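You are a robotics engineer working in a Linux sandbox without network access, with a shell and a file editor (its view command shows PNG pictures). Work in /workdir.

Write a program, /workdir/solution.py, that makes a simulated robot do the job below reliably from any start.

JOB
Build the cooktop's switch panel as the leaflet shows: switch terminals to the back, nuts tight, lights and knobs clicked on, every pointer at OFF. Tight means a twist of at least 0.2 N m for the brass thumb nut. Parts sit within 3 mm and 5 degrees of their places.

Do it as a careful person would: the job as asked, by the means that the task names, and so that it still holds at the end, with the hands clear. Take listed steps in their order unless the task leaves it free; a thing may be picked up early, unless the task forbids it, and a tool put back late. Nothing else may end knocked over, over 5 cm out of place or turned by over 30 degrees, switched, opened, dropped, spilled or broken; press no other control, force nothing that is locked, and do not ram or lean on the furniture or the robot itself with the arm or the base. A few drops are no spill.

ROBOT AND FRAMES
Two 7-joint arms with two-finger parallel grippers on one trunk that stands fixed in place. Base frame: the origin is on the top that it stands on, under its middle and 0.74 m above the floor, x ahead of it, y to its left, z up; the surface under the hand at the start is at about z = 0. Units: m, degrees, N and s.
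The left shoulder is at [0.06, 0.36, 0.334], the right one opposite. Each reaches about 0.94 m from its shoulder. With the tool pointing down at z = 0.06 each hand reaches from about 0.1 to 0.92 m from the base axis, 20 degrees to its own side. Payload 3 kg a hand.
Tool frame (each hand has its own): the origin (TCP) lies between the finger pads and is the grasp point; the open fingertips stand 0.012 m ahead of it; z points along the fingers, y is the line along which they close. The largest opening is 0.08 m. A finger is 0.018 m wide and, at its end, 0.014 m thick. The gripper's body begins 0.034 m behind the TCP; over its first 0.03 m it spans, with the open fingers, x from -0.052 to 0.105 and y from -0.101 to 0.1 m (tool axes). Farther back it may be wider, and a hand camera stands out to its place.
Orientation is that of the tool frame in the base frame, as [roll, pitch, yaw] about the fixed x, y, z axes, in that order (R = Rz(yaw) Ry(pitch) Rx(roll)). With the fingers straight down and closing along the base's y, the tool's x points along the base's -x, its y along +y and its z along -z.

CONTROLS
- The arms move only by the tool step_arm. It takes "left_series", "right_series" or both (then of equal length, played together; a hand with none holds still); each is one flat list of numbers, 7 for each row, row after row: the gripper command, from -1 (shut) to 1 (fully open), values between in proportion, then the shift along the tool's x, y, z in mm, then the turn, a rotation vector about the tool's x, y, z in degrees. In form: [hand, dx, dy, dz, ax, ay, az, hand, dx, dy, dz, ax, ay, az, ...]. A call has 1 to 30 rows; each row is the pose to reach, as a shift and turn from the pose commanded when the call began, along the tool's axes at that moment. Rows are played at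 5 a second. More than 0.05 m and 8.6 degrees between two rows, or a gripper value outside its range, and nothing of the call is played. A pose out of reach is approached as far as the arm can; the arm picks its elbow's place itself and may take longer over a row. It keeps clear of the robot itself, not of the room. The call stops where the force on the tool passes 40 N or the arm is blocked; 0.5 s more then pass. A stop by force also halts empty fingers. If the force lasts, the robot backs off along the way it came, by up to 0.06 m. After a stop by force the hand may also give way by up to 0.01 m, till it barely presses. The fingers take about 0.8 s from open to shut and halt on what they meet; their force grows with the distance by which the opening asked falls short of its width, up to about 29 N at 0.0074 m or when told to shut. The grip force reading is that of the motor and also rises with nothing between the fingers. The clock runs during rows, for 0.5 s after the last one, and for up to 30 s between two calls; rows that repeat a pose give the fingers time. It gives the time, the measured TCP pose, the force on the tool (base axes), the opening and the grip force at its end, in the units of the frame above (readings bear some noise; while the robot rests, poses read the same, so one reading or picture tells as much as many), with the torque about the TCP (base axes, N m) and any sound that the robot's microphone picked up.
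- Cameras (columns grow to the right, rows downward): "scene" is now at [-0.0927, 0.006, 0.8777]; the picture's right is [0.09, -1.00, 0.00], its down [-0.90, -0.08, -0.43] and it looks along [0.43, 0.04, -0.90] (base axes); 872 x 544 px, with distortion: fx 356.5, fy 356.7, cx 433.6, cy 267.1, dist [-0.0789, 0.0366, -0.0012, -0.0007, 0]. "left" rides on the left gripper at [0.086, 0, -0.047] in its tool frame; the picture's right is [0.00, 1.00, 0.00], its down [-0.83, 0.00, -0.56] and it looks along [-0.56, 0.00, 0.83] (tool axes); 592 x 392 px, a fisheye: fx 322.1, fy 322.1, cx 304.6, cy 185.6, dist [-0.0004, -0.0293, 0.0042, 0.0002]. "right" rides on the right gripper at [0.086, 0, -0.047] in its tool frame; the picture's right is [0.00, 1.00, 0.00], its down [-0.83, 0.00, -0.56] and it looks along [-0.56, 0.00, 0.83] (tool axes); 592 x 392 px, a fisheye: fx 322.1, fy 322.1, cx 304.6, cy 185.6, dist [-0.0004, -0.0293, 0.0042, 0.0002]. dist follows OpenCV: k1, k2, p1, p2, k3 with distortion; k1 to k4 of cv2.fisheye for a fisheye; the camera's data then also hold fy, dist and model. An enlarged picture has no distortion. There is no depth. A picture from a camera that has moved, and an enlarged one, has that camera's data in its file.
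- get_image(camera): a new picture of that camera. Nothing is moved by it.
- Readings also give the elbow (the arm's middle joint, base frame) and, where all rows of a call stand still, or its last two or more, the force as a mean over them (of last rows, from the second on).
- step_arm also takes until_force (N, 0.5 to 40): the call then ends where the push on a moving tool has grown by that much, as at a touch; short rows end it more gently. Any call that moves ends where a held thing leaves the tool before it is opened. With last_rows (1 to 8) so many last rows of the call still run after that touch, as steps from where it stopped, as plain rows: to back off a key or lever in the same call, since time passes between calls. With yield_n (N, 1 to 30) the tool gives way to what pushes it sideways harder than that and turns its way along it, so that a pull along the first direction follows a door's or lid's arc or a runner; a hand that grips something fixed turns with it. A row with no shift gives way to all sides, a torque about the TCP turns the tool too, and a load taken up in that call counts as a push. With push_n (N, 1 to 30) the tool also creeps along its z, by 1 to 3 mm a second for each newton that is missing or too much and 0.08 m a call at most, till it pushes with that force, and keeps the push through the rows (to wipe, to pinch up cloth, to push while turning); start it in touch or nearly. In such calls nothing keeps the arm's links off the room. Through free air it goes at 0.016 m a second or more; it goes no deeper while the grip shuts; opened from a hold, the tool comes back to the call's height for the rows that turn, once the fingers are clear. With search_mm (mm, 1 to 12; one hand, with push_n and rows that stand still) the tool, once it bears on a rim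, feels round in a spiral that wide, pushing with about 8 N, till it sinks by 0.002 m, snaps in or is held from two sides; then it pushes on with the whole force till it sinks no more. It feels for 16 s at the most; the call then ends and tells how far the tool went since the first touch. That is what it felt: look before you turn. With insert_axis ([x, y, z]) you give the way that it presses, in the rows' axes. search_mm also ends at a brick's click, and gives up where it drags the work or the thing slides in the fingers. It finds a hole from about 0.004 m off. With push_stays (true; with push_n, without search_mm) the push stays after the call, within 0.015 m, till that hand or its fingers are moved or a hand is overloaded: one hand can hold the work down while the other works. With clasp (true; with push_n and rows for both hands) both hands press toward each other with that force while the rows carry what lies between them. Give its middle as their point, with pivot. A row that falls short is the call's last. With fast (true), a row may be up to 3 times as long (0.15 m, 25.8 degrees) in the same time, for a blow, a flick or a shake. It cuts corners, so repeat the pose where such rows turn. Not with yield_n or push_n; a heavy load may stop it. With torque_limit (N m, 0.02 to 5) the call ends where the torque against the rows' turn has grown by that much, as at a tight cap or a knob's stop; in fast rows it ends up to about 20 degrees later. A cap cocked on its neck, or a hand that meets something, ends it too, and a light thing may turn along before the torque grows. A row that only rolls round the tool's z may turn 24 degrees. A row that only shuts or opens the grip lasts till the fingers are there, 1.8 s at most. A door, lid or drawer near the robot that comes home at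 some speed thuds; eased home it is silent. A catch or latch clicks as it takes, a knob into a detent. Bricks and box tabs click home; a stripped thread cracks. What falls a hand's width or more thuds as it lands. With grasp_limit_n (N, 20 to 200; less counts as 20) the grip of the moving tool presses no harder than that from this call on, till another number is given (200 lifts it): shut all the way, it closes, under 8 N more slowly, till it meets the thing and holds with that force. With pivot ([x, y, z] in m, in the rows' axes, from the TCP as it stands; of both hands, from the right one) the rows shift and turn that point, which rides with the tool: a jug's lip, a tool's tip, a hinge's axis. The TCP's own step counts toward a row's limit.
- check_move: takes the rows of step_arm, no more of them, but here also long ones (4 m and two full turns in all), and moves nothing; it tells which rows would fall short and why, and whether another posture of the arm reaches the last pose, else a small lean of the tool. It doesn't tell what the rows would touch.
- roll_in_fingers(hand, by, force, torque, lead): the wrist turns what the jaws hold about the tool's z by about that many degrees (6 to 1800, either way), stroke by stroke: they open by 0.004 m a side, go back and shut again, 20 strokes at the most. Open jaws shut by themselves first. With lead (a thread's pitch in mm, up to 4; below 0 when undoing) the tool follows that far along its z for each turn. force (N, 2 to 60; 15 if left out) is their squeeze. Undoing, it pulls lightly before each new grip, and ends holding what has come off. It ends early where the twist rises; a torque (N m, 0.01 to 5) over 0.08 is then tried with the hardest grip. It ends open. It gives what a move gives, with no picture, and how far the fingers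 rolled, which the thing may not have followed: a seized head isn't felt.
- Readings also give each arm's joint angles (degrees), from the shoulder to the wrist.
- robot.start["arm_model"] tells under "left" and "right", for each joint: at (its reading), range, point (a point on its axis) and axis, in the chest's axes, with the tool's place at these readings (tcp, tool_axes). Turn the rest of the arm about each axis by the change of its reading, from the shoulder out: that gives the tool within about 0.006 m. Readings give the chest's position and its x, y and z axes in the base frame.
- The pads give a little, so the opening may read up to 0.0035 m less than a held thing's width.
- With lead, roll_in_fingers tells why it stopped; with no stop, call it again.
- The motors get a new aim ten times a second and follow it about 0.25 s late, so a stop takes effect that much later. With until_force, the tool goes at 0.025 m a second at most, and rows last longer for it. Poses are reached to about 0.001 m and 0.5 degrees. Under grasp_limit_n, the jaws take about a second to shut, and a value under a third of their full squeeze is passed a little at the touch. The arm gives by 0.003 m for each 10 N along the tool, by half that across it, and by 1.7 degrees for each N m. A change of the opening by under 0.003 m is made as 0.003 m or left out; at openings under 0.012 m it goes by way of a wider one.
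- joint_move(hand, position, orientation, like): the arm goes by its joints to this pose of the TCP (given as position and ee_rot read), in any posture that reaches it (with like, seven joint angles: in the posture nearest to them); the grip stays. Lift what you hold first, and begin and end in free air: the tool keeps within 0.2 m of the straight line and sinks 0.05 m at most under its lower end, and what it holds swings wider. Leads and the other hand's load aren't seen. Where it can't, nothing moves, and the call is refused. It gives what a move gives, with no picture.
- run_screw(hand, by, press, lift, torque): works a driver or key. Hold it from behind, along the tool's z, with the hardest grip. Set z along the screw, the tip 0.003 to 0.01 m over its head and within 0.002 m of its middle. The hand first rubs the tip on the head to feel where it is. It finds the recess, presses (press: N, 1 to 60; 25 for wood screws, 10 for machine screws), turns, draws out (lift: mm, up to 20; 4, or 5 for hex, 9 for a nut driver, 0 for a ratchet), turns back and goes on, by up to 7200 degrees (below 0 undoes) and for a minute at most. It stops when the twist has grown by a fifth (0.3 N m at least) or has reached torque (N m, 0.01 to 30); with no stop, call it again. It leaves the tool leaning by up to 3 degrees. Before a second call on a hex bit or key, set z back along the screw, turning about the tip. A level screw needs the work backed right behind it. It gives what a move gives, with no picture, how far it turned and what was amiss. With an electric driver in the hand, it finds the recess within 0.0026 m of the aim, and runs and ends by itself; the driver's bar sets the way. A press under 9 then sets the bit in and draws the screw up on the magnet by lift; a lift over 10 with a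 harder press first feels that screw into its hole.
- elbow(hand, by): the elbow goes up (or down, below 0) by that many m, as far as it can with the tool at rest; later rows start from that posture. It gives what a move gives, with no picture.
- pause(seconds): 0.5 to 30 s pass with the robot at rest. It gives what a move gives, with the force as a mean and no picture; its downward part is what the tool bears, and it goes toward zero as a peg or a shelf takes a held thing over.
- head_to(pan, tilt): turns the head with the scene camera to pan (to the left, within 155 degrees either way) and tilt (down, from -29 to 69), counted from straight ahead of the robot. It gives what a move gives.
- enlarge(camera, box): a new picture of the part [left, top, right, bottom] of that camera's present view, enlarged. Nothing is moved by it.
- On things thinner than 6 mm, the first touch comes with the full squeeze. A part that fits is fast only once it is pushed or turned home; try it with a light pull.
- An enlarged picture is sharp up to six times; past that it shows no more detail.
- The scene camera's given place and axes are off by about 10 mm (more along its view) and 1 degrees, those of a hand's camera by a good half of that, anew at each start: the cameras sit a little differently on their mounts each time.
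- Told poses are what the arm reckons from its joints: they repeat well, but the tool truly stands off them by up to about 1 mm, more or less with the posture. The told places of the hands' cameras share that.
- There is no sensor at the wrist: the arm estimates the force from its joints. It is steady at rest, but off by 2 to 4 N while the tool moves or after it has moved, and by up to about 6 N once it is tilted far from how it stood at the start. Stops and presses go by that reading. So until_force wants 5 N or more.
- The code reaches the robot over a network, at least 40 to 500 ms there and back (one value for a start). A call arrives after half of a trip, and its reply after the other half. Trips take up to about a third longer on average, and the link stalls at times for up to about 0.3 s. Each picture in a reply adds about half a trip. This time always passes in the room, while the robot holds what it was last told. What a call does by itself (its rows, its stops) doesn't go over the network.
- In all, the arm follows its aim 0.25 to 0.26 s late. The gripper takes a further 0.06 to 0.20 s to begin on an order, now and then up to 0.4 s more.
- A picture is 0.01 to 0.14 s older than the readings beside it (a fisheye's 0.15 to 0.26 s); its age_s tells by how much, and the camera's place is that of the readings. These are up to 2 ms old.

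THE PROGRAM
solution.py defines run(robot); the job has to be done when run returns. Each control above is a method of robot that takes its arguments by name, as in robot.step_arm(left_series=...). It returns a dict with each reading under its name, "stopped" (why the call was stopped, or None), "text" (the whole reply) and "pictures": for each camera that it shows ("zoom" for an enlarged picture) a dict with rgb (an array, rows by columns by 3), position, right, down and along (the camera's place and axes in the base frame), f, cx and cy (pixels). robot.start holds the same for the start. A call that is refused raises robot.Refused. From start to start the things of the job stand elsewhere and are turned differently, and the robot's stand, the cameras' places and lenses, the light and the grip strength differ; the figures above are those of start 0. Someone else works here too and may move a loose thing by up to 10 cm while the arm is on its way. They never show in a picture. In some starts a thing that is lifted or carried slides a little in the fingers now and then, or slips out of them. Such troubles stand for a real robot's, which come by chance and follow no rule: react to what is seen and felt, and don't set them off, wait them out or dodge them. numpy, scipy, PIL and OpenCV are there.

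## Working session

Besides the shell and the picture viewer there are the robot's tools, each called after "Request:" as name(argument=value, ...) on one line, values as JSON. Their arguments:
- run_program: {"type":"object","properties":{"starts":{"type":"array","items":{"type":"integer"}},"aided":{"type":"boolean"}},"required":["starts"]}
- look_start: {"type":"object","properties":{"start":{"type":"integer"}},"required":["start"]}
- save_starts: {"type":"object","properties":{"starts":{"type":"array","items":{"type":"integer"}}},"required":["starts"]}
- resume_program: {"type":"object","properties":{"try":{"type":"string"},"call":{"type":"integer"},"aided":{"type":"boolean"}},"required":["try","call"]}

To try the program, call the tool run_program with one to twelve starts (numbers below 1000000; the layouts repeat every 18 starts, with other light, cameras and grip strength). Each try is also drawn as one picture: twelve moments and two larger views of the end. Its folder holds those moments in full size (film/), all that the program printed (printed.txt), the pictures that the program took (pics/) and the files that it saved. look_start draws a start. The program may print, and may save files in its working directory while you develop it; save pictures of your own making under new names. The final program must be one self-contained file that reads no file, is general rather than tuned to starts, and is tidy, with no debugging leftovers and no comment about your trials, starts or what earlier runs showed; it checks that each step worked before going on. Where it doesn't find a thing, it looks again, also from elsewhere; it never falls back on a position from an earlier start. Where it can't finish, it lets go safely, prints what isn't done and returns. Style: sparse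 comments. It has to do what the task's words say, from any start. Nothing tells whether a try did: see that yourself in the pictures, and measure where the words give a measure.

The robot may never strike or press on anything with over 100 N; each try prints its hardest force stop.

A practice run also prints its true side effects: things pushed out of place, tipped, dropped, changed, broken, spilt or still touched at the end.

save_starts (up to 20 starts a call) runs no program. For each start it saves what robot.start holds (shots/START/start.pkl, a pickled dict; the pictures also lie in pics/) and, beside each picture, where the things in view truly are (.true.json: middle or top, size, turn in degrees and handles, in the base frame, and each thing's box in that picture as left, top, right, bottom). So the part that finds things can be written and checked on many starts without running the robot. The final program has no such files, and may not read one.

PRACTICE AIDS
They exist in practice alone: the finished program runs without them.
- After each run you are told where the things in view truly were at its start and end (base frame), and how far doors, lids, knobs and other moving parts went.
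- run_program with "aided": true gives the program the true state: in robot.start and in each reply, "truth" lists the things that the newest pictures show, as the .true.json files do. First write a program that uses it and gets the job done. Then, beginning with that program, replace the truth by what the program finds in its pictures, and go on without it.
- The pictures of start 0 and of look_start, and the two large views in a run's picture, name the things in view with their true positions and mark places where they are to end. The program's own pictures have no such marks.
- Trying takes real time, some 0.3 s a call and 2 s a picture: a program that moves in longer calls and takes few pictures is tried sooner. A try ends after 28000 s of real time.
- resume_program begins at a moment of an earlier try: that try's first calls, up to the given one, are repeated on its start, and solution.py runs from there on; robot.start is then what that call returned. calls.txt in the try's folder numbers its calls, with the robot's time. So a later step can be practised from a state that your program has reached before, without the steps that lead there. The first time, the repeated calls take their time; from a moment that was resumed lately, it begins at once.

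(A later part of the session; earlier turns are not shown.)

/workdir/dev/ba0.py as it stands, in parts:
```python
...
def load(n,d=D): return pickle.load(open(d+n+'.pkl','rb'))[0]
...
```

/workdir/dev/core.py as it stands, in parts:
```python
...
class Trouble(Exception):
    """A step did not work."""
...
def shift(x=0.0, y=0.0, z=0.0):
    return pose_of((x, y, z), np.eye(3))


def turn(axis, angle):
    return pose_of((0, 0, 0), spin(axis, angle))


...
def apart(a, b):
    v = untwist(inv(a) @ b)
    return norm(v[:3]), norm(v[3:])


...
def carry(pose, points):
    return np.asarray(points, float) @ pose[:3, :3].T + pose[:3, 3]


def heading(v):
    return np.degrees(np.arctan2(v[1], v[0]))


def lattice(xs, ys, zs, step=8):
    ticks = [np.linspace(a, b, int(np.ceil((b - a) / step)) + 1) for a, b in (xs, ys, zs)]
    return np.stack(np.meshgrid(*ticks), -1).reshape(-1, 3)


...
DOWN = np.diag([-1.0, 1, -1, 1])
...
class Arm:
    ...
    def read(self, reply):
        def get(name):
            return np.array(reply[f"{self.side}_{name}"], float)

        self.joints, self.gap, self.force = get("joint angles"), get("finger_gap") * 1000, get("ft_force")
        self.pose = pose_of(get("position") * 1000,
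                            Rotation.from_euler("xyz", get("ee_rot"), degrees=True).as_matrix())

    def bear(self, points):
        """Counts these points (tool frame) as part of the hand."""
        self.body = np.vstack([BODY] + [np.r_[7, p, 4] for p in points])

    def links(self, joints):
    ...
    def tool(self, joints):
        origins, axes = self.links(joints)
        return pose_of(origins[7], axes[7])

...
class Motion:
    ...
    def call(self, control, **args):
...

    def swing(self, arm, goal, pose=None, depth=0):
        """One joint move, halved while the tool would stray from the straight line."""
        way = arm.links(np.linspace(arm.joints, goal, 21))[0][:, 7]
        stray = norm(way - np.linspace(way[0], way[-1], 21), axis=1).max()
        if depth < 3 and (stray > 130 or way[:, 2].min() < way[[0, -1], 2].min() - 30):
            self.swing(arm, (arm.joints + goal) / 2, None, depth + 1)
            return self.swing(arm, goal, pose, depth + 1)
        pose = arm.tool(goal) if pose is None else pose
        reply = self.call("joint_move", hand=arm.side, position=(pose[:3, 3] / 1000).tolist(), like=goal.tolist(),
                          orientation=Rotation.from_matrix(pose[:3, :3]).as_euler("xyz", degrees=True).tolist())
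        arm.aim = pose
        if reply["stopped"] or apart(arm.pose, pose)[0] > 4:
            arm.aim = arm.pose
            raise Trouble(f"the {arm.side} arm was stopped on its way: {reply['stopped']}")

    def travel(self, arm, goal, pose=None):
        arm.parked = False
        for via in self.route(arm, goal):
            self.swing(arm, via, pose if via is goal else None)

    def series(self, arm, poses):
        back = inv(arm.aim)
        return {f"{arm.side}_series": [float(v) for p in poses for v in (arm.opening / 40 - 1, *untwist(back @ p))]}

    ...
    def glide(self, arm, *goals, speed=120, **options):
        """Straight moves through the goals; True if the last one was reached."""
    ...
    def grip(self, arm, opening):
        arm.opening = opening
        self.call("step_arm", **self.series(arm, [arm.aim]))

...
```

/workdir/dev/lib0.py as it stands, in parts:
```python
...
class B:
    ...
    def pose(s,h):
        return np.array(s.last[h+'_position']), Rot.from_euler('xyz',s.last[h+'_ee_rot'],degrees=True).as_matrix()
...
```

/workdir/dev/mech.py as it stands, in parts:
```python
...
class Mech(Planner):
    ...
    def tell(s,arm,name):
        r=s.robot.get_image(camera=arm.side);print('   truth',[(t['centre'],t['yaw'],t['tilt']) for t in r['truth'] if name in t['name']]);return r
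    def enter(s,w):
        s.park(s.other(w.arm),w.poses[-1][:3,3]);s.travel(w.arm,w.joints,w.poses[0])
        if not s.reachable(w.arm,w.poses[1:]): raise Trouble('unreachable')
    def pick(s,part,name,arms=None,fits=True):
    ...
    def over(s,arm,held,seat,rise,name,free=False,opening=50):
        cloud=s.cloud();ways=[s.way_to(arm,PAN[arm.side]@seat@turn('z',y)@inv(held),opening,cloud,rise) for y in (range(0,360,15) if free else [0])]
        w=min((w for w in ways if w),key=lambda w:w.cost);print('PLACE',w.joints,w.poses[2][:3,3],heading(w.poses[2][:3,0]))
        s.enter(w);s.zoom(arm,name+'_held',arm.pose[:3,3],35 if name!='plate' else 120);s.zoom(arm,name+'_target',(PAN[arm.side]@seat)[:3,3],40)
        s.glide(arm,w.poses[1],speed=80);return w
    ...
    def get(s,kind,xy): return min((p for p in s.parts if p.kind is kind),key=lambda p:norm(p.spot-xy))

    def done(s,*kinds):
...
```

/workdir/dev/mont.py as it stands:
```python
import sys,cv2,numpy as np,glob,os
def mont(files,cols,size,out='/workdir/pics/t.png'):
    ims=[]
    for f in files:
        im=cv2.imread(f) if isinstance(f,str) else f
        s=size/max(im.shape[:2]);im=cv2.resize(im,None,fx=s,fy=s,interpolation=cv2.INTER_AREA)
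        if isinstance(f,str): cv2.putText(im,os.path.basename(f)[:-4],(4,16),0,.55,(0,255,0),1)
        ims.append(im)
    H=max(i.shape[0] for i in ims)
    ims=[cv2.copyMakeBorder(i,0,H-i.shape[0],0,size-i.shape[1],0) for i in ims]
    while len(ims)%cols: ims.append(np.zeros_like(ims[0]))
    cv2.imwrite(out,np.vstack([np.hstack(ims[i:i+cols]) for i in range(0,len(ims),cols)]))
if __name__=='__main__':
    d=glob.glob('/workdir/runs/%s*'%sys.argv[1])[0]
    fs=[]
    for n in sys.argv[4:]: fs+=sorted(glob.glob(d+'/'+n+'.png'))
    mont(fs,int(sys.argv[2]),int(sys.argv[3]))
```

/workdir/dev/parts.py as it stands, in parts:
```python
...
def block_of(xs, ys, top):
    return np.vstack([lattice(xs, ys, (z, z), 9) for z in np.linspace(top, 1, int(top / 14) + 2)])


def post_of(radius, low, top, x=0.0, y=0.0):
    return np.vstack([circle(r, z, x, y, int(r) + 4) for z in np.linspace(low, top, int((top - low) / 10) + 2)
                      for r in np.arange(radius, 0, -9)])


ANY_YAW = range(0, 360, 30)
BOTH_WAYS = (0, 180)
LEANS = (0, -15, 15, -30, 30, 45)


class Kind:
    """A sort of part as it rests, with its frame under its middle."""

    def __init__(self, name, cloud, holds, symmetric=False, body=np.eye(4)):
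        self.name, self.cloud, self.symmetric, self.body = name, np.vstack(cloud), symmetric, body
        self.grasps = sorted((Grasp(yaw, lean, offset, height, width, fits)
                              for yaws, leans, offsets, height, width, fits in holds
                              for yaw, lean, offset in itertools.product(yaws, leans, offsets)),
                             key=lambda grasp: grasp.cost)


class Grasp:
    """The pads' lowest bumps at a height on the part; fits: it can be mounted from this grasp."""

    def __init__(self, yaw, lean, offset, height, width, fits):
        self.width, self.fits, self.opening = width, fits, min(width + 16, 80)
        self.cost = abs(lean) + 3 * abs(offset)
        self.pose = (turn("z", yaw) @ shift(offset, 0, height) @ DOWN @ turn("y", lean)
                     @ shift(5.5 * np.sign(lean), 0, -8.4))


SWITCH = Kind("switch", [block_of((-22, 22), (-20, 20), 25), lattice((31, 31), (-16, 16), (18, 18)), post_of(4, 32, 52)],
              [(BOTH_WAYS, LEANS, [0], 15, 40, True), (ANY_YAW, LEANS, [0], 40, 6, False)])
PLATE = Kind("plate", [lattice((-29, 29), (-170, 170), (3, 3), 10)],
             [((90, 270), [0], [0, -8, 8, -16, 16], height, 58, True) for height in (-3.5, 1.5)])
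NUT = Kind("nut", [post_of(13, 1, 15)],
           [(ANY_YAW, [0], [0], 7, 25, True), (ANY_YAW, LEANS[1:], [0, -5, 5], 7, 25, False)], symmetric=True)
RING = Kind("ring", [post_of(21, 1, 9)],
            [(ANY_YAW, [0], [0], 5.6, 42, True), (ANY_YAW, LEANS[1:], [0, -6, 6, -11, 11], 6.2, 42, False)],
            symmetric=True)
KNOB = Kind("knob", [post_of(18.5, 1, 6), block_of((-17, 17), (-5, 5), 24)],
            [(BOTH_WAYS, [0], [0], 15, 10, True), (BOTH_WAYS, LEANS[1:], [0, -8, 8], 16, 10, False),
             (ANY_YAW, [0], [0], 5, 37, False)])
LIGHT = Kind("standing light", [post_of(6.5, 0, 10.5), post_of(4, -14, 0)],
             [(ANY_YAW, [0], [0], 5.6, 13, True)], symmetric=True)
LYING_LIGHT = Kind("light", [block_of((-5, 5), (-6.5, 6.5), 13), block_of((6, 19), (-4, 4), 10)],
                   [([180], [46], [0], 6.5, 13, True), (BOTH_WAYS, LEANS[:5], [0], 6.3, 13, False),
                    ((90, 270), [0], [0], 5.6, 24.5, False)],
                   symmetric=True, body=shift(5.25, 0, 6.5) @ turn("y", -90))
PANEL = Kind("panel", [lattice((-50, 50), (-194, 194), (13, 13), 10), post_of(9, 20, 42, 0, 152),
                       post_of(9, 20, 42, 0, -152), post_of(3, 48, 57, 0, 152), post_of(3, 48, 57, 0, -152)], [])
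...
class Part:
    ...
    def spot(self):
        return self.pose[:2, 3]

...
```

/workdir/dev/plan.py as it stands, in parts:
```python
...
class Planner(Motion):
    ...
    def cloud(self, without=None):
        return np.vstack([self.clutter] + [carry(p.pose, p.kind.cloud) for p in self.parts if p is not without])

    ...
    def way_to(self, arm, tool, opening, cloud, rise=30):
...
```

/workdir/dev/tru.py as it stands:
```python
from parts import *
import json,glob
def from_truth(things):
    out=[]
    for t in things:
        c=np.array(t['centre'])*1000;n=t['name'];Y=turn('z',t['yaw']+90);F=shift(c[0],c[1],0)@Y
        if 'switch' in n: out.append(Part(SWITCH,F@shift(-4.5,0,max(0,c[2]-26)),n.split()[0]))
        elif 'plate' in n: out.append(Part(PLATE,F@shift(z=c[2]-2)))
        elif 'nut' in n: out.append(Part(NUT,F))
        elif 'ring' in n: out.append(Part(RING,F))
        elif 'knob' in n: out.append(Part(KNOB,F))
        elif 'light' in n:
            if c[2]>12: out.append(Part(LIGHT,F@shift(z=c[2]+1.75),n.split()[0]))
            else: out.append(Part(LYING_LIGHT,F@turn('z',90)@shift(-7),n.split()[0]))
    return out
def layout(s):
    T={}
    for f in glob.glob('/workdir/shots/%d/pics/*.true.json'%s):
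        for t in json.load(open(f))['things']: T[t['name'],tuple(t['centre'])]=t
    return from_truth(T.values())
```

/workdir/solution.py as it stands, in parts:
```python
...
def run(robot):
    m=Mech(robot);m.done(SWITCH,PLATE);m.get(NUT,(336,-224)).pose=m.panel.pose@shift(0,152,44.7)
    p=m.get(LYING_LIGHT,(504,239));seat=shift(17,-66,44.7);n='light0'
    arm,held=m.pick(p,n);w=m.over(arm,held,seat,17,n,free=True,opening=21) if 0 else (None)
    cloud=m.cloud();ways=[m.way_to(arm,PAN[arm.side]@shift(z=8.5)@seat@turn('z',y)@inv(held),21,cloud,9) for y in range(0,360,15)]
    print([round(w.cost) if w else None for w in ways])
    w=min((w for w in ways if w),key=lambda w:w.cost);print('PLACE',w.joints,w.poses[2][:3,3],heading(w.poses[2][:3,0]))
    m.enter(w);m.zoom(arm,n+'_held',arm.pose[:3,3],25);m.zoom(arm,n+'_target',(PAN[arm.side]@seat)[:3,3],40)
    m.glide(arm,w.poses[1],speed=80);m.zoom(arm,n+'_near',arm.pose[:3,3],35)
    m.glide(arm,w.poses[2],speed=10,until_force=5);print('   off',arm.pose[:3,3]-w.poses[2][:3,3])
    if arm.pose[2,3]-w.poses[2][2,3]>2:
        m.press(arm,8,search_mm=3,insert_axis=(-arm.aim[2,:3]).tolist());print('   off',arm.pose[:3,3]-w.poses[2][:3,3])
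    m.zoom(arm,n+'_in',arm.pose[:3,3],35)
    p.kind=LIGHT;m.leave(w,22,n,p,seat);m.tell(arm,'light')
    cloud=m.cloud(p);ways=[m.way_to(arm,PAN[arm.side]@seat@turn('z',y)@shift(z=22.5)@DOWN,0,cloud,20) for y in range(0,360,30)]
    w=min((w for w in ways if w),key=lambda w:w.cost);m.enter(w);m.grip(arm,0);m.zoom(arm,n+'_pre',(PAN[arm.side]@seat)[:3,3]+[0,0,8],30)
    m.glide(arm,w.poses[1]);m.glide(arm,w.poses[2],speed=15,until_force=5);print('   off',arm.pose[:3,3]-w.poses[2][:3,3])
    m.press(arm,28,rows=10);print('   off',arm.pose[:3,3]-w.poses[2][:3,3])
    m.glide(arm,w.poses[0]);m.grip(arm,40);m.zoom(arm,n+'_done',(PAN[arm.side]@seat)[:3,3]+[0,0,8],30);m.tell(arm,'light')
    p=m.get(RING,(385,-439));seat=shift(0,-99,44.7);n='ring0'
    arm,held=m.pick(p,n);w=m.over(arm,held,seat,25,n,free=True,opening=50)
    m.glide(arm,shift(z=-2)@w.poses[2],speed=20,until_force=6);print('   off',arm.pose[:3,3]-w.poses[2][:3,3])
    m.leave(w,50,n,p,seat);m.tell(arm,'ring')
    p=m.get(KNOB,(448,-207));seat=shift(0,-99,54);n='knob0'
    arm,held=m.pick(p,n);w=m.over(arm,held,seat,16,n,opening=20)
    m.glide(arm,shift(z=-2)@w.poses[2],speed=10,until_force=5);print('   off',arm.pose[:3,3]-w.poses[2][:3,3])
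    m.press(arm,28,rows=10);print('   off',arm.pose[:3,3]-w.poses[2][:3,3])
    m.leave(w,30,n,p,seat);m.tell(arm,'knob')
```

View /workdir/runs/013_start0/leaf.png

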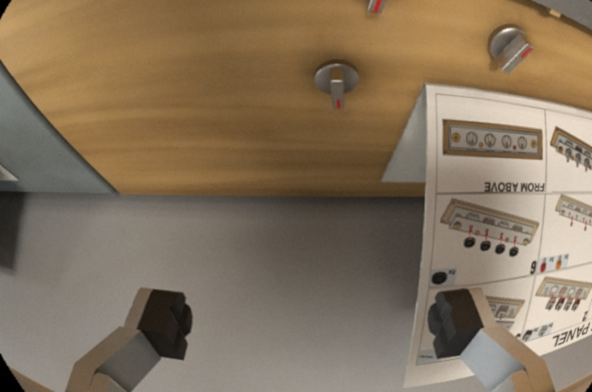

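```bash
cd /workdir; cat runs/021_start0/printed.txt | tail -20; cat dev/t_plan.py; for s in $(seq 0 17); do python3 -c "
import sys;sys.path.insert(0,'dev')
from tru import *
print($s,[(p.colour,p.kind.name[:2],p.spot.round().astype(int).tolist(),round(heading(p.pose[:3,0]))) for p in layout($s) if 'light' in p.kind.name or p.kind is PLATE])"; done
```

```text
Traceback (most recent call last):
  File "solution.py", line 6, in run
    arm,held=m.pick(p,n);w=m.over(arm,held,seat,17,n,free=True,opening=21) if 0 else (None)
             ~~~~~~^^^^^
  File "/workdir/dev/mech.py", line 43, in pick
    _,g,w=best;arm=w.arm;print('PICK',part,arm.side,w.joints)
    ^^^^^
TypeError: cannot unpack non-iterable NoneType object
from plan import *
from tru import *
import pickle,time,sys
np.set_printoptions(precision=0,suppress=True,linewidth=200)
for s in range(18):
    class R: start=pickle.load(open('/workdir/shots/%d/start.pkl'%s,'rb'))
    m=Planner(R);m.parts=layout(s);pl=[p for p in m.parts if p.kind is PLATE][0]
    m.parts.append(Part(PANEL,pl.pose@shift(-115,0,-16)))
    t0=time.time();out=[]
    for p in m.parts[:-1]:
        cloud=m.cloud(p);best=None
        for fits in (True,False):
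            for g in p.kind.grasps:
                if g.fits!=fits or (best and g.cost>best[0]): continue
                for a in m.arms:
                    w=m.way_to(a,p.pose@g.pose,g.opening,cloud)
                    if w and (not best or w.cost+g.cost<best[0]): best=(w.cost+g.cost,g,w)
            if best: break
        r=min(norm(p.spot-a.shoulder[:2]) for a in m.arms)
        if not best: out.append('%s %s r%.0f NONE'%(p,p.spot,r))
        elif not best[1].fits or best[0]>70: out.append('%s %s r%.0f %s %s g%.0f c%.0f J%s'%(p,p.spot,r,'fit' if best[1].fits else 'FETCH',best[2].arm.side,best[1].cost,best[0],best[2].joints))
    print(s,len(m.parts),'%.0fs'%(time.time()-t0),*out,sep='\n    ' if out else ' ')
0 [('', 'pl', [408, 57], -2), ('red', 'li', [509, 345], 91), ('orange', 'li', [511, 241], -160)]
1 [('', 'pl', [407, 163], 0), ('red', 'li', [520, 464], -175), ('orange', 'li', [416, 485], -11)]
2 [('', 'pl', [454, -494], -10), ('red', 'li', [411, -129], -53), ('orange', 'li', [454, -291], 60)]
3 [('', 'pl', [423, -165], 0), ('red', 'st', [501, 114], 156), ('orange', 'li', [410, 40], -147)]
4 [('', 'pl', [454, 35], 5), ('red', 'li', [571, 341], -65), ('orange', 'li', [532, 297], 130)]
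5 [('', 'pl', [393, -13], 4), ('red', 'li', [461, 351], 85), ('orange', 'li', [412, 182], 118)]
6 [('', 'pl', [413, -65], 1), ('red', 'li', [362, 164], -9), ('orange', 'li', [528, 122], 176)]
7 [('', 'pl', [416, -257], -1), ('red', 'li', [518, -53], 147), ('orange', 'li', [527, 12], -31)]
8 [('', 'pl', [443, -272], -8), ('red', 'li', [535, 89], 158), ('orange', 'li', [514, -21], -171)]
9 [('', 'pl', [421, -136], -3), ('red', 'st', [457, 178], 173), ('orange', 'li', [507, 82], 167)]
10 [('', 'pl', [410, -349], 2), ('red', 'li', [419, -131], 106), ('orange', 'li', [548, -315], -165)]
11 [('', 'pl', [422, -370], -6), ('red', 'li', [511, -169], 113), ('orange', 'li', [521, -334], 173)]
12 [('', 'pl', [423, 35], 0), ('red', 'li', [504, 200], 149), ('orange', 'li', [510, 96], 58)]
13 [('', 'pl', [418, -140], -3), ('red', 'li', [522, 91], -134), ('orange', 'li', [518, 22], -44)]
14 [('', 'pl', [462, -165], 0), ('red', 'li', [400, 238], 120), ('orange', 'li', [474, 60], 80)]
15 [('', 'pl', [436, -427], 6), ('red', 'li', [444, -126], -179), ('orange', 'li', [509, -215], 6)]
16 [('', 'pl', [421, 23], -1), ('red', 'st', [467, 310], -175), ('orange', 'li', [518, 174], 26)]
17 [('', 'pl', [412, 69], -2), ('red', 'li', [363, 361], 13), ('orange', 'li', [429, 299], -168)]
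```

```bash
cd /workdir; python3 - <<'E'
s=open('solution.py').read()
s=s.replace("""    arm,held=m.pick(p,n);w=m.over(arm,held,seat,17,n,free=True,opening=21) if 0 else (None)
""","""    arm,held=m.pick(p,'fetch',fits=False);held=held@inv(p.kind.body)
    p.pose=shift(370,330)@turn('z',90);w=m.way_to(arm,p.pose@inv(held),29,m.cloud());m.enter(w);m.glide(arm,w.poses[1]);m.glide(arm,shift(z=.3)@w.poses[2],speed=20,until_force=6)
    m.grip(arm,29);m.glide(arm,w.poses[1],w.poses[0]);arm.bear([]);m.parts.append(p);m.tell(arm,'light')
    arm,held=m.pick(p,n)
""")
open('solution.py','w').write(s)
E
```

```text
(no output)
```

Request:
resume_program(try="020_start0", call=137, aided=true)

```text
start 0: the program crashed; ended at 373 s after 11 calls; force stops 0; side effects: panel lamp is still touched; picture: runs/022_start0/film.png
truly, at the start (base frame, m): brown burner switch middle [0.207, 0.241, 0.026], turned -116.0 degrees; white burner switch middle [0.246, 0.351, 0.026], turned 112.0 degrees; brown burner switch middle [0.382, 0.298, 0.026], turned -73.0 degrees; white burner switch middle [0.397, 0.392, 0.026], turned -135.0 degrees; dial plate middle [0.408, 0.057, 0.018], turned -92.0 degrees; dial ring middle [0.226, -0.22, 0.005], turned -76.0 degrees; dial ring middle [0.263, -0.414, 0.005], turned 158.0 degrees; dial ring middle [0.15, -0.053, 0.005], turned -158.0 degrees; dial ring middle [0.385, -0.439, 0.005], turned -59.0 degrees; brass thumb nut middle [0.24, -0.295, 0.008], turned 20.0 degrees; brass thumb nut middle [0.336, -0.224, 0.008], turned 157.0 degrees; red pilot light middle [0.509, 0.352, 0.007], turned -89.0 degrees; orange pilot light middle [0.504, 0.239, 0.006], turned 20.0 degrees; burner knob middle [0.448,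 -0.207, 0.012], turned -97.0 degrees; burner knob middle [0.391, -0.324, 0.012], turned -101.0 degrees; burner knob middle [0.486, -0.088, 0.012], turned 73.0 degrees
truly, at the end (base frame, m): brown burner switch middle [0.308, 0.002, 0.041], turned -90.0 degrees; white burner switch middle [0.307, -0.064, 0.041], turned -89.0 degrees; brown burner switch middle [0.307, 0.135, 0.041], turned -90.0 degrees; white burner switch middle [0.308, 0.068, 0.041], turned -90.0 degrees; dial plate middle [0.303, 0.035, 0.043], turned -90.0 degrees; dial ring middle [0.226, -0.22, 0.005], turned -76.0 degrees; dial ring middle [0.263, -0.414, 0.005], turned 158.0 degrees; dial ring middle [0.15, -0.053, 0.005], turned -158.0 degrees; brass thumb nut middle [0.24, -0.295, 0.008], turned 20.0 degrees; brass thumb nut middle [0.303, 0.187, 0.052], turned 153.0 degrees; red pilot light middle [0.509, 0.352, 0.007], turned -89.0 degrees; orange pilot light middle [0.5, 0.245, 0.083], turned 32.0 degrees; burner knob middle [0.391, -0.324, 0.012], turned -101.0 degrees; lamp holder middle [0.463, 0.315, 0.01], turned -90.0 degrees; panel leaflet middle [0.644, 0.063, 0.133], turned -90.0 degrees; plate rest middle [0.408, 0.057, 0.008], turned -92.0 degrees
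PICK orange light right [ 64.2  49.  -12.4  85.9   0.6  33.7  36.5]
   gap 9.6
Traceback (most recent call last):
  File "solution.py", line 7, in run
    p.pose=shift(370,330)@turn('z',90);w=m.way_to(arm,p.pose@inv(held),29,m.cloud());m.enter(w);m.glide(arm,w.poses[1]);m.glide(arm,shift(z=.3)@w.poses[2],speed=20,until_force=6)
                                                                                     ~~~~~~~^^^
  File "/workdir/dev/mech.py", line 34, in enter
    s.park(s.other(w.arm),w.poses[-1][:3,3]);s.travel(w.arm,w.joints,w.poses[0])
                   ^^^^^
AttributeError: 'NoneType' object has no attribute 'arm'
```

```bash
cd /workdir; python3 dev/mont.py 022 3 450 'fetch*'
```

```text
(no output)
```

View /workdir/pics/t.png

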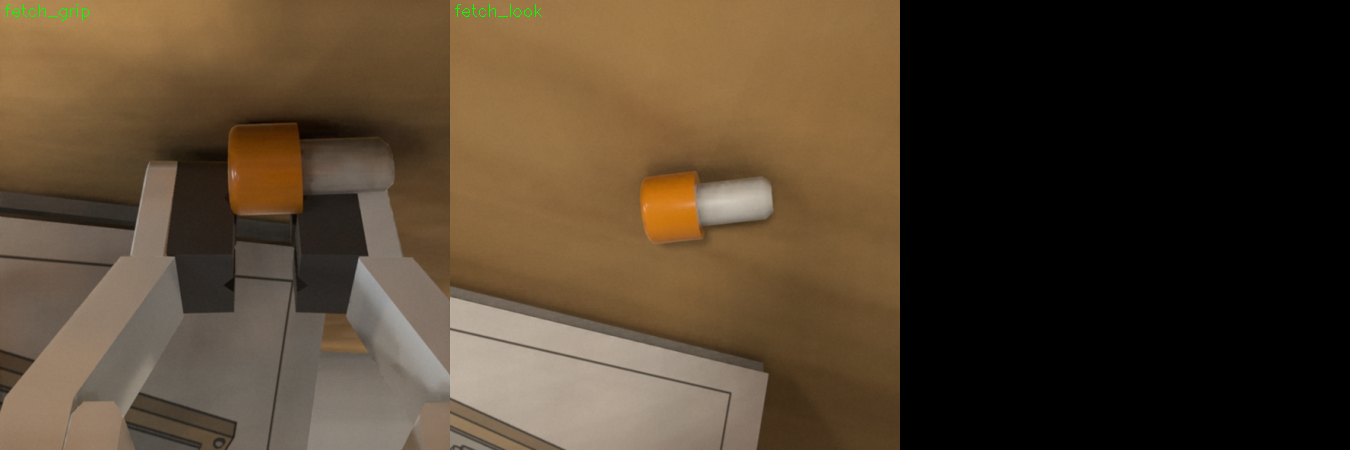

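```bash
cd /workdir; python3 - <<'E'
s=open('solution.py').read()
a=s.index("    p=m.get(LYING_LIGHT");b=s.index("    arm,held=m.pick(p,n)\n")
s=s[:a]+"""    m.walls=cKDTree(np.vstack([lattice((790, 790), (-1200, 1200), (0, 800), 40),carry(shift(566,63)@turn('y',29),lattice((0,0),(-210,210),(0,305),20))]))
    LYING_LIGHT.grasps=[g for g in LYING_LIGHT.grasps if g.width<20]
    p=m.get(LYING_LIGHT,(509,345));seat=shift(17,66,44.7);n='light0'
    arm,held=m.pick(p,'fetch',arms=[m.arms[0]],fits=False);held=held@inv(p.kind.body)
    p.pose=shift(330,330)@turn('z',90);w=m.way_to(arm,p.pose@inv(held),29,m.cloud());m.enter(w);m.glide(arm,w.poses[1]);m.glide(arm,shift(z=.3)@w.poses[2],speed=20,until_force=6)
    m.grip(arm,29);m.glide(arm,w.poses[1],w.poses[0]);arm.bear([]);m.parts.append(p);m.tell(arm,'light')
"""+s[b:]
open('solution.py','w').write(s)
E
for s in $(seq 0 17); do python3 -c "
import sys;sys.path.insert(0,'dev')
from tru import *
L=layout($s);P=np.array([p.spot for p in L]);print($s,len(L),P.min(0).round(),P.max(0).round())"; done
```

```text
0 16 [ 150. -439.] [511. 395.]
1 16 [ 164. -335.] [520. 486.]
2 16 [ 150. -962.] [514. -67.]
3 16 [ 178. -594.] [513. 263.]
4 16 [ 181. -434.] [571. 399.]
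5 16 [   3. -450.] [596. 353.]
6 16 [  75. -545.] [528. 312.]
7 16 [ 132. -741.] [527. 115.]
8 16 [ 146. -739.] [659. 101.]
9 16 [ 140. -689.] [545. 289.]
10 16 [ 132. -850.] [548.  13.]
11 16 [  92. -809.] [537. -10.]
12 16 [ 117. -438.] [553. 434.]
13 16 [ 176. -529.] [580. 151.]
14 16 [ 144. -649.] [474. 246.]
15 16 [  80. -863.] [529. -60.]
16 16 [ 110. -485.] [518. 399.]
17 16 [ 127. -366.] [510. 447.]
```

Request:
resume_program(try="020_start0", call=137, aided=true)

```text
start 0: the program crashed; ended at 360 s after 0 calls; force stops 0; side effects: none; picture: runs/023_start0/film.png
truly, at the start (base frame, m): brown burner switch middle [0.207, 0.241, 0.026], turned -116.0 degrees; white burner switch middle [0.246, 0.351, 0.026], turned 112.0 degrees; brown burner switch middle [0.382, 0.298, 0.026], turned -73.0 degrees; white burner switch middle [0.397, 0.392, 0.026], turned -135.0 degrees; dial plate middle [0.408, 0.057, 0.018], turned -92.0 degrees; dial ring middle [0.226, -0.22, 0.005], turned -76.0 degrees; dial ring middle [0.263, -0.414, 0.005], turned 158.0 degrees; dial ring middle [0.15, -0.053, 0.005], turned -158.0 degrees; dial ring middle [0.385, -0.439, 0.005], turned -59.0 degrees; brass thumb nut middle [0.24, -0.295, 0.008], turned 20.0 degrees; brass thumb nut middle [0.336, -0.224, 0.008], turned 157.0 degrees; red pilot light middle [0.509, 0.352, 0.007], turned -89.0 degrees; orange pilot light middle [0.504, 0.239, 0.006], turned 20.0 degrees; burner knob middle [0.448, -0.207, 0.012], turned -97.0 degrees; burner knob middle [0.391, -0.324, 0.012], turned -101.0 degrees; burner knob middle [0.486, -0.088, 0.012], turned 73.0 degrees
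truly, at the end (base frame, m): brown burner switch middle [0.308, 0.002, 0.041], turned -90.0 degrees; white burner switch middle [0.307, -0.064, 0.041], turned -89.0 degrees; brown burner switch middle [0.307, 0.135, 0.041], turned -90.0 degrees; white burner switch middle [0.308, 0.068, 0.041], turned -90.0 degrees; dial plate middle [0.303, 0.035, 0.043], turned -90.0 degrees; dial ring middle [0.226, -0.22, 0.005], turned -76.0 degrees; dial ring middle [0.263, -0.414, 0.005], turned 158.0 degrees; dial ring middle [0.15, -0.053, 0.005], turned -158.0 degrees; dial ring middle [0.385, -0.439, 0.005], turned -59.0 degrees; brass thumb nut middle [0.24, -0.295, 0.008], turned 20.0 degrees; brass thumb nut middle [0.303, 0.187, 0.052], turned 153.0 degrees; red pilot light middle [0.509, 0.352, 0.007], turned -89.0 degrees; orange pilot light middle [0.504, 0.239, 0.007], turned 20.0 degrees; burner knob middle [0.448, -0.207, 0.012], turned -97.0 degrees; burner knob middle [0.391, -0.324, 0.012], turned -101.0 degrees; burner knob middle [0.486, -0.088, 0.012], turned 73.0 degrees
Traceback (most recent call last):
  File "solution.py", line 8, in run
    arm,held=m.pick(p,'fetch',arms=[m.arms[0]],fits=False);held=held@inv(p.kind.body)
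             ~~~~~~^^^^^^^^^^^^^^^^^^^^^^^^^^^^^^^^^^^^^^^
  File "/workdir/dev/mech.py", line 43, in pick
    _,g,w=best;arm=w.arm;print('PICK',part,arm.side,w.joints)
    ^^^^^
TypeError: cannot unpack non-iterable NoneType object
```

```bash
cd /workdir; python3 - <<'E'
s=open('dev/parts.py').read()
a=s.index("ANY_YAW =");b=s.index("PANEL = Kind")
s=s[:a]+'''ANY_YAW = range(0, 360, 30)
BOTH_WAYS = (0, 180)
LEANS = (0, -15, 15, -25, 30, -35, 45)


class Grasp:
    """The pads' lowest bumps at a point of the part; fits: it can be mounted from this grasp."""

    def __init__(self, point, width, fits, yaw, lean, offset, room):
        self.width, self.fits, self.opening = width, fits, width + room
        self.cost = abs(lean) + 3 * abs(offset) + 2 * (16 - room) + 1.5 * abs(point[0])
        self.pose = (shift(*point) @ turn("z", yaw) @ shift(offset) @ DOWN @ turn("y", lean)
                     @ shift(5.5 * np.sign(lean), 0, -8.4))


def holds(point, width, fits, yaws, leans=(0,), offsets=(0,)):
    return [Grasp(point, width, fits, *how) for how in itertools.product(yaws, leans, offsets, (16, 7))]


class Kind:
    """A sort of part as it rests, with its frame under its middle."""

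    def __init__(self, name, cloud, grasps, symmetric=False, body=np.eye(4)):
        self.name, self.cloud, self.symmetric, self.body = name, np.vstack(cloud), symmetric, body
        self.grasps = sorted(grasps, key=lambda grasp: grasp.cost)


SWITCH = Kind("switch", [block_of((-22, 22), (-20, 20), 25), lattice((31, 31), (-16, 16), (18, 18)), post_of(4, 32, 52)],
              holds((0, 0, 15), 40, True, BOTH_WAYS, LEANS) + holds((0, 0, 40), 6, False, ANY_YAW, LEANS))
PLATE = Kind("plate", [lattice((-29, 29), (-170, 170), (3, 3), 10)],
             holds((0, 0, -3.5), 58, True, (90, 270), offsets=(0, -8, 8, -16, 16))
             + holds((0, 0, 1.5), 58, True, (90, 270), offsets=(0, -8, 8, -16, 16)))
NUT = Kind("nut", [post_of(13, 1, 15)],
           holds((0, 0, 7), 25, True, ANY_YAW) + holds((0, 0, 7), 25, False, ANY_YAW, LEANS[1:], (0, -5, 5)), True)
RING = Kind("ring", [post_of(21, 1, 9)],
            holds((0, 0, 5.6), 42, True, ANY_YAW)
            + holds((0, 0, 6.2), 42, False, ANY_YAW, LEANS[1:], (0, -6, 6, -11, 11)), True)
KNOB = Kind("knob", [post_of(18.5, 1, 6), block_of((-17, 17), (-5, 5), 24)],
            holds((0, 0, 15), 10, True, BOTH_WAYS) + holds((0, 0, 16), 10, False, BOTH_WAYS, LEANS[1:], (0, -8, 8))
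            + holds((0, 0, 5), 37, False, ANY_YAW))
LIGHT = Kind("standing light", [post_of(6.5, 0, 10.5), post_of(4, -14, 0)], holds((0, 0, 5.6), 13, True, ANY_YAW), True)
LYING_LIGHT = Kind("light", [block_of((-5, 5), (-6.5, 6.5), 13), block_of((6, 19), (-4, 4), 10)],
                   holds((0, 0, 6.5), 13, True, [180], [46]) + holds((0, 0, 6.3), 13, False, BOTH_WAYS, LEANS[:5])
                   + holds((7, 0, 5.6), 24.5, False, (90, 270)),
                   True, shift(5.25, 0, 6.5) @ turn("y", -90))
'''+s[b:]
open('dev/parts.py','w').write(s)
s=open('solution.py').read()
s=s.replace("    LYING_LIGHT.grasps=[g for g in LYING_LIGHT.grasps if g.width<20]\n","")
s=s.replace("p.pose@inv(held),29,","p.pose@inv(held),35,").replace("m.grip(arm,29)","m.grip(arm,35)")
open('solution.py','w').write(s)
E
cat > /tmp/t.py <<'E'
import sys;sys.path.insert(0,'/workdir/dev')
from mech import *
class R: start=pickle.load(open('/workdir/shots/0/start.pkl','rb'))
m=Mech(R);m.done(SWITCH,PLATE)
m.walls=cKDTree(np.vstack([lattice((790, 790), (-1200, 1200), (0, 800), 40),carry(shift(566,63)@turn('y',29),lattice((0,0),(-210,210),(0,305),20))]))
for xy in((509,345),(511,241)):
  p=m.get(LYING_LIGHT,xy)
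  for g in p.kind.grasps:
    w=m.way_to(m.arms[0],p.pose@g.pose,g.opening,m.cloud(p))
    if w: print(xy,g.width,g.fits,g.cost,round(w.cost),w.joints)
p.pose=shift(330,330)@turn('z',90)
for h in range(0,360,45):
  p.pose=shift(330,330)@turn('z',h);g=[g for g in p.kind.grasps if g.fits][0];w=m.way_to(m.arms[0],p.pose@g.pose,g.opening,m.cloud(p));print(h,w and (round(w.cost),w.joints))
E
python3 /tmp/t.py
```

```text
(509, 345) 24.5 False 10.5 12 [   2.5   11.6   -1.3  147.     0.7   21.4 -178.5]
(509, 345) 24.5 False 10.5 4 [  2.5  11.6  -1.3 147.    0.7  21.4   1.5]
(509, 345) 13 False 18.0 7 [ -1.1  11.6   2.7 147.   -1.5  21.4  94. ]
(509, 345) 13 False 18.0 12 [ -1.1  11.6   2.7 147.   -1.5  21.4 -86. ]
(509, 345) 24.5 False 28.5 12 [   2.5   11.6   -1.3  147.     0.7   21.4 -178.5]
(509, 345) 24.5 False 28.5 4 [  2.5  11.6  -1.3 147.    0.7  21.4   1.5]
(509, 345) 13 False 33.0 21 [ 59.2  20.1 -50.9 145.9   1.8  24.   99. ]
(509, 345) 13 False 33.0 18 [ -4.   12.2   5.  145.1  33.2  26.1  61.5]
(509, 345) 13 False 33.0 20 [ -47.    16.9   44.3  146.7    8.7   22.  -101. ]
(511, 241) 13 False 0.0 15 [ 16.6  13.4  -1.7 143.9   1.   22.7  34. ]
(511, 241) 13 False 15.0 28 [  50.2   16.   -33.4  150.4   -7.8    4.4 -133.5]
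(511, 241) 13 False 15.0 15 [ 50.2  16.  -33.4 150.4  -7.8   4.4  46.5]
(511, 241) 13 False 18.0 15 [ 16.6  13.4  -1.7 143.9   1.   22.7  34. ]
(511, 241) 13 False 25.0 20 [ 71.5  23.9 -49.5 154.    0.8  -7.7  46.5]
(511, 241) 13 False 30.0 24 [  77.6   29.   -53.9  155.4   -0.   -13.2 -128.5]
(511, 241) 13 False 33.0 28 [  50.2   16.   -33.4  150.4   -7.8    4.4 -133.5]
(511, 241) 13 False 33.0 15 [ 50.2  16.  -33.4 150.4  -7.8   4.4  46.5]
(511, 241) 13 False 43.0 20 [ 71.5  23.9 -49.5 154.    0.8  -7.7  46.5]
(511, 241) 13 False 48.0 24 [  77.6   29.   -53.9  155.4   -0.   -13.2 -128.5]
0 None
45 None
90 (29, array([  0. ,   2.5,  26.3, 162.7, -53.6,  54.9, -16. ]))
135 None
180 (5, array([  5.6,  11.5,  -1.2, 147. ,   3.6,  67.4,   1.5]))
225 None
270 (41, array([-116.1,   40.1,   78.9,  172. ,   -1.9,   26.6,   61.5]))
315 None
```

```bash
cd /workdir; sed -i "s/p.pose=shift(330,330)@turn('z',90)/p.pose=shift(350,330)@turn('z',180)/" solution.py
```

```text
(no output)
```

Request:
resume_program(try="020_start0", call=137, aided=true)

```text
start 0: the program crashed; ended at 380 s after 13 calls; force stops 0; side effects: panel lamp is still touched; picture: runs/024_start0/film.png
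truly, at the start (base frame, m): brown burner switch middle [0.207, 0.241, 0.026], turned -116.0 degrees; white burner switch middle [0.246, 0.351, 0.026], turned 112.0 degrees; brown burner switch middle [0.382, 0.298, 0.026], turned -73.0 degrees; white burner switch middle [0.397, 0.392, 0.026], turned -135.0 degrees; dial plate middle [0.408, 0.057, 0.018], turned -92.0 degrees; dial ring middle [0.226, -0.22, 0.005], turned -76.0 degrees; dial ring middle [0.263, -0.414, 0.005], turned 158.0 degrees; dial ring middle [0.15, -0.053, 0.005], turned -158.0 degrees; dial ring middle [0.385, -0.439, 0.005], turned -59.0 degrees; brass thumb nut middle [0.24, -0.295, 0.008], turned 20.0 degrees; brass thumb nut middle [0.336, -0.224, 0.008], turned 157.0 degrees; red pilot light middle [0.509, 0.352, 0.007], turned -89.0 degrees; orange pilot light middle [0.504, 0.239, 0.006], turned 20.0 degrees; burner knob middle [0.448, -0.207, 0.012], turned -97.0 degrees; burner knob middle [0.391, -0.324, 0.012], turned -101.0 degrees; burner knob middle [0.486, -0.088, 0.012], turned 73.0 degrees
truly, at the end (base frame, m): brown burner switch middle [0.308, 0.002, 0.041], turned -90.0 degrees; white burner switch middle [0.307, -0.064, 0.041], turned -89.0 degrees; brown burner switch middle [0.307, 0.135, 0.041], turned -90.0 degrees; white burner switch middle [0.308, 0.068, 0.041], turned -90.0 degrees; dial plate middle [0.303, 0.035, 0.043], turned -90.0 degrees; dial ring middle [0.226, -0.22, 0.005], turned -76.0 degrees; dial ring middle [0.263, -0.414, 0.005], turned 158.0 degrees; dial ring middle [0.15, -0.053, 0.005], turned -158.0 degrees; dial ring middle [0.385, -0.439, 0.005], turned -59.0 degrees; brass thumb nut middle [0.24, -0.295, 0.008], turned 20.0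 degrees; brass thumb nut middle [0.303, 0.187, 0.052], turned 153.0 degrees; red pilot light middle [0.509, 0.353, 0.086], turned -77.0 degrees; orange pilot light middle [0.504, 0.239, 0.007], turned 20.0 degrees; burner knob middle [0.448, -0.207, 0.012], turned -97.0 degrees; burner knob middle [0.391, -0.324, 0.012], turned -101.0 degrees; burner knob middle [0.486, -0.088, 0.012], turned 73.0 degrees
PICK red light left [  2.5  11.6  -1.3 147.    0.7  21.4   1.5]
   gap 23.7
REFUSED left [  2.6  11.4  -1.5 147.    0.8  21.6   1.3] [-31.6   9.1  46.5 137.5 157.   -9.3 -52.7] other [-74.5 -11.9  -0.5 107.9   0.1  72.2  -0.1] [ 5.  19.7 30.6 35.2 42.8 43.6 44.9 52. ]
Traceback (most recent call last):
  File "solution.py", line 8, in run
    p.pose=shift(350,330)@turn('z',180);w=m.way_to(arm,p.pose@inv(held),35,m.cloud());m.enter(w);m.glide(arm,w.poses[1]);m.glide(arm,shift(z=.3)@w.poses[2],speed=20,until_force=6)
                                                                                      ~~~~~~~^^^
  File "/workdir/dev/mech.py", line 34, in enter
    s.park(s.other(w.arm),w.poses[-1][:3,3]);s.travel(w.arm,w.joints,w.poses[0])
                                             ~~~~~~~~^^^^^^^^^^^^^^^^^^^^^^^^^^^
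  File "/workdir/dev/core.py", line 313, in travel
    self.swing(arm, via, pose if via is goal else None)
    ~~~~~~~~~~^^^^^^^^^^^^^^^^^^^^^^^^^^^^^^^^^^^^^^^^^
  File "/workdir/dev/core.py", line 303, in swing
    reply = self.call("joint_move", hand=arm.side, position=(pose[:3, 3] / 1000).tolist(), like=goal.tolist(),
  File "/workdir/dev/mech.py", line 12, in call
    try: r=super().call(control,**a)
           ~~~~~~~~~~~~^^^^^^^^^^^^^
  File "/workdir/dev/core.py", line 221, in call
    raise Trouble(f"{control} was refused: {refusal}") from None
core.Trouble: joint_move was refused: it found no way there; nothing moved
```

```bash
cd /workdir; python3 - <<'E'
s=open('dev/core.py').read()
a=s.index("    def swing(");b=s.index("    def travel(")
s=s[:a]+'''    def swing(self, arm, goal, pose=None, depth=0):
        """One joint move, halved while it is refused or the tool would stray from the straight line."""
        way = arm.links(np.linspace(arm.joints, goal, 21))[0][:, 7]
        stray = norm(way - np.linspace(way[0], way[-1], 21), axis=1).max()
        pose = arm.tool(goal) if pose is None else pose
        reply = None
        if depth == 3 or (stray < 130 and way[:, 2].min() > way[[0, -1], 2].min() - 30):
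            angles = Rotation.from_matrix(pose[:3, :3]).as_euler("xyz", degrees=True)
            try:
                reply = self.call("joint_move", hand=arm.side, position=(pose[:3, 3] / 1000).tolist(),
                                  orientation=angles.tolist(), like=goal.tolist())
            except Trouble:
                if depth == 3:
                    raise
        if reply is None:
            self.swing(arm, (arm.joints + goal) / 2, None, depth + 1)
            return self.swing(arm, goal, pose, depth + 1)
        arm.aim = pose
        if reply["stopped"] or apart(arm.pose, pose)[0] > 4:
            arm.aim = arm.pose
            raise Trouble(f"the {arm.side} arm was stopped on its way: {reply['stopped']}")

'''+s[b:]
open('dev/core.py','w').write(s)
E
python3 dev/mont.py 024 3 400 'fetch*'
```

```text
(no output)
```

View /workdir/pics/t.png

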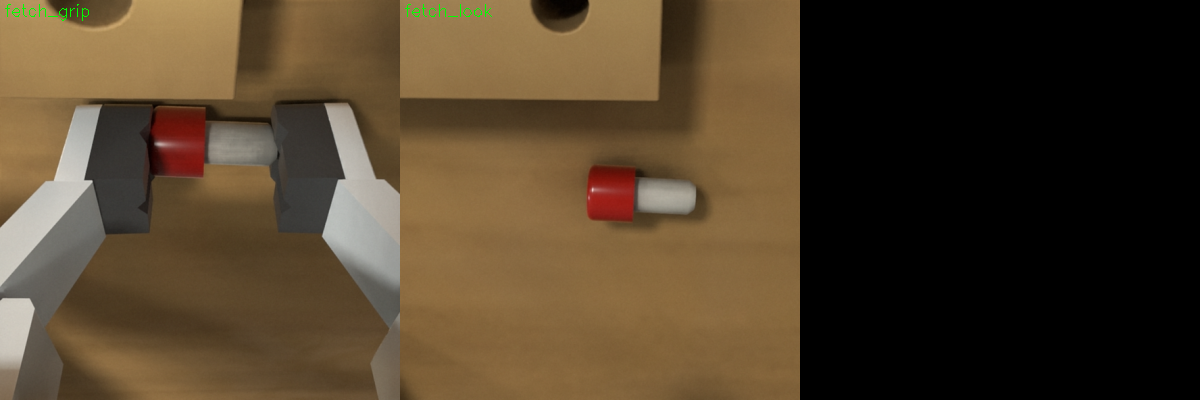

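Request:
resume_program(try="020_start0", call=137, aided=true)

```text
start 0: the program ran to its end; ended at 506 s after 113 calls; force stops 0; side effects: none; picture: runs/025_start0/film.png
truly, at the start (base frame, m): brown burner switch middle [0.207, 0.241, 0.026], turned -116.0 degrees; white burner switch middle [0.246, 0.351, 0.026], turned 112.0 degrees; brown burner switch middle [0.382, 0.298, 0.026], turned -73.0 degrees; white burner switch middle [0.397, 0.392, 0.026], turned -135.0 degrees; dial plate middle [0.408, 0.057, 0.018], turned -92.0 degrees; dial ring middle [0.226, -0.22, 0.005], turned -76.0 degrees; dial ring middle [0.263, -0.414, 0.005], turned 158.0 degrees; dial ring middle [0.15, -0.053, 0.005], turned -158.0 degrees; dial ring middle [0.385, -0.439, 0.005], turned -59.0 degrees; brass thumb nut middle [0.24, -0.295, 0.008], turned 20.0 degrees; brass thumb nut middle [0.336, -0.224, 0.008], turned 157.0 degrees; red pilot light middle [0.509, 0.352, 0.007], turned -89.0 degrees; orange pilot light middle [0.504, 0.239, 0.006], turned 20.0 degrees; burner knob middle [0.448, -0.207, 0.012], turned -97.0 degrees; burner knob middle [0.391, -0.324, 0.012], turned -101.0 degrees; burner knob middle [0.486, -0.088, 0.012], turned 73.0 degrees
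truly, at the end (base frame, m): brown burner switch middle [0.308, 0.002, 0.041], turned -90.0 degrees; white burner switch middle [0.308, -0.063, 0.041], turned -90.0 degrees; brown burner switch middle [0.307, 0.135, 0.041], turned -90.0 degrees; white burner switch middle [0.308, 0.068, 0.041], turned -90.0 degrees; dial plate middle [0.303, 0.035, 0.043], turned -90.0 degrees; dial ring middle [0.226, -0.22, 0.005], turned -76.0 degrees; dial ring middle [0.263, -0.414, 0.005], turned 158.0 degrees; dial ring middle [0.15, -0.053, 0.005], turned -158.0 degrees; dial ring middle [0.303, -0.064, 0.049], turned 45.0 degrees; brass thumb nut middle [0.24, -0.295, 0.008], turned 20.0 degrees; brass thumb nut middle [0.303, 0.187, 0.052], turned 153.0 degrees; red pilot light middle [0.329, 0.313, 0.007], turned -116.0 degrees; orange pilot light middle [0.504, 0.239, 0.007], turned 20.0 degrees; burner knob middle [0.303, -0.063, 0.066], turned -90.0 degrees; burner knob middle [0.391, -0.324, 0.012], turned -101.0 degrees; burner knob middle [0.486, -0.088, 0.012], turned 73.0 degrees
PICK red light left [  2.5  11.6  -1.3 147.    0.7  21.4   1.5]
   gap 23.7
REFUSED left [  2.6  11.4  -1.5 147.    0.8  21.7   1.3] [-31.6   9.1  46.5 137.5 157.   -9.3 -52.7] other [-74.5 -11.9  -0.5 107.9   0.1  72.2  -0.1] [ 4.9 19.5 30.4 35.2 42.7 43.6 44.9 52. ]
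REFUSED left [-12.1  10.   19.9 142.4  78.    6.7 -24.9] [-31.6   9.1  46.5 137.5 157.   -9.3 -52.7] other [-74.5 -12.   -0.5 107.9   0.1  72.2  -0.1] [39.9 43.  43.5 43.7 43.8 44.8 47.2 52. ]
   truth [([0.343, 0.332, 0.007], 83.0, 92), ([0.504, 0.239, 0.007], 20.0, 92)]
PICK red light left [  5.2  13.8  -1.1 143.3   3.4  68.9   1.5]
MOVED [343.9 338.9]
PICK red light left [-110.4   37.8   77.8  166.3    0.7   33.6   56.5]
   gap 0.0
[22, None, None, None, None, None, None, None, None, None, None, None, None, None, None, 69, None, None, None, None, None, None, None, None]
PLACE [  35.5   15.    -2.1  135.2   24.5   70.5 -163.5] [330.3 101.   60.6] -6.77595740567955e-15
   off [-0.4  0.4 -0.2]
   truth [([0.329, 0.313, 0.007], -116.0, 92), ([0.504, 0.239, 0.007], 20.0, 92)]
   off [-0.3  0.1  0.1]
   off [ -0.4   0.  -10.3]
   truth [([0.329, 0.313, 0.007], -116.0, 92), ([0.504, 0.239, 0.007], 20.0, 92)]
PICK ring right [ -0.2  -1.7 -13.9 167.6  -1.7  14.  -13.5]
   gap 41.099999999999994
PLACE [ 44.7   3.3   5.8 159.1  -1.1  17.6 -53.5] [302.6 -63.3  58.8] -75.00000000000004
   step_arm r [302.4 -63.7  58.2] F [ 0.1 -0.3  1. ] gap 41.1 477.5 stopped in row 7 (right hand): the force on the tool changed by as much as was asked
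   off [-0.2 -0.4 -0.6]
   truth [([0.226, -0.22, 0.005], -76.0, 0), ([0.263, -0.414, 0.005], 158.0, 0), ([0.15, -0.053, 0.005], -158.0, 0), ([0.302, -0.064, 0.049], 44.0, 0)]
PICK knob right [ 19.8   8.    1.6 152.9  -0.7  19.1  29. ]
   gap 9.6
PLACE [ 34.7   1.4  15.7 159.3  -1.1  19.4  51.5] [302.8 -63.5  77.4] 180.0
   step_arm r [302.8 -62.8  78.7] F [-0.1 -0.5  1.1] gap 9.6 499.1 stopped in row 10 (right hand): the force on the tool changed by as much as was asked
   off [-0.   0.7  1.3]
   step_arm r [303.6 -63.3  74.6] F [-2.5 -6.2 26.3] gap 9.6 501.8 heard: snap
   off [ 0.8  0.2 -2.8]
   truth [([0.303, -0.063, 0.066], -90.0, 0), ([0.391, -0.324, 0.012], -101.0, 0), ([0.486, -0.088, 0.012], 73.0, 0)]
```

```bash
cd /workdir; python3 dev/mont.py 025 4 330 light0_look light0_grip light0_held light0_near 'knob0_*' ring0_look ring0_held ring0_after; cat runs/025_start0/calls.txt | sed -n 138,200p | cut -c1-110
```

```text
138 364.9 s joint_move
139 367.6 s joint_move
140 370.6 s joint_move
141 370.8 s check_move
142 372.3 s step_arm
143 372.5 s enlarge
144 372.8 s get_image
145 374.2 s step_arm
146 376.3 s step_arm
147 377.6 s step_arm
148 377.8 s enlarge
149 379.6 s step_arm
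150 382.6 s joint_move
151 384.6 s joint_move
152 386.4 s joint_move
153 388.5 s joint_move
154 388.7 s check_move
155 390.0 s step_arm
156 392.3 s step_arm
157 393.4 s step_arm
158 395.1 s step_arm
159 395.3 s get_image
160 396.9 s joint_move
161 399.5 s joint_move
162 402.0 s joint_move
163 402.2 s check_move
164 403.3 s step_arm
165 403.5 s enlarge
166 403.9 s get_image
167 405.6 s joint_move
168 407.7 s joint_move
169 410.0 s joint_move
170 411.5 s joint_move
171 411.7 s check_move
172 412.6 s step_arm
173 412.8 s enlarge
174 413.1 s get_image
175 415.1 s step_arm
176 417.2 s step_arm
177 418.5 s step_arm
178 418.7 s enlarge
179 420.5 s step_arm
180 422.4 s joint_move
181 428.4 s joint_move
182 429.8 s joint_move
183 430.0 s check_move
184 430.2 s enlarge
185 430.5 s enlarge
186 432.1 s step_arm
187 432.3 s enlarge
188 434.2 s step_arm
189 434.4 s enlarge
190 435.6 s step_arm
191 436.9 s step_arm
192 437.1 s enlarge
193 437.4 s get_image
194 439.9 s joint_move
195 440.1 s check_move
196 441.4 s step_arm
197 441.6 s enlarge
198 442.6 s step_arm
199 444.8 s step_arm
200 447.5 s step_arm
```

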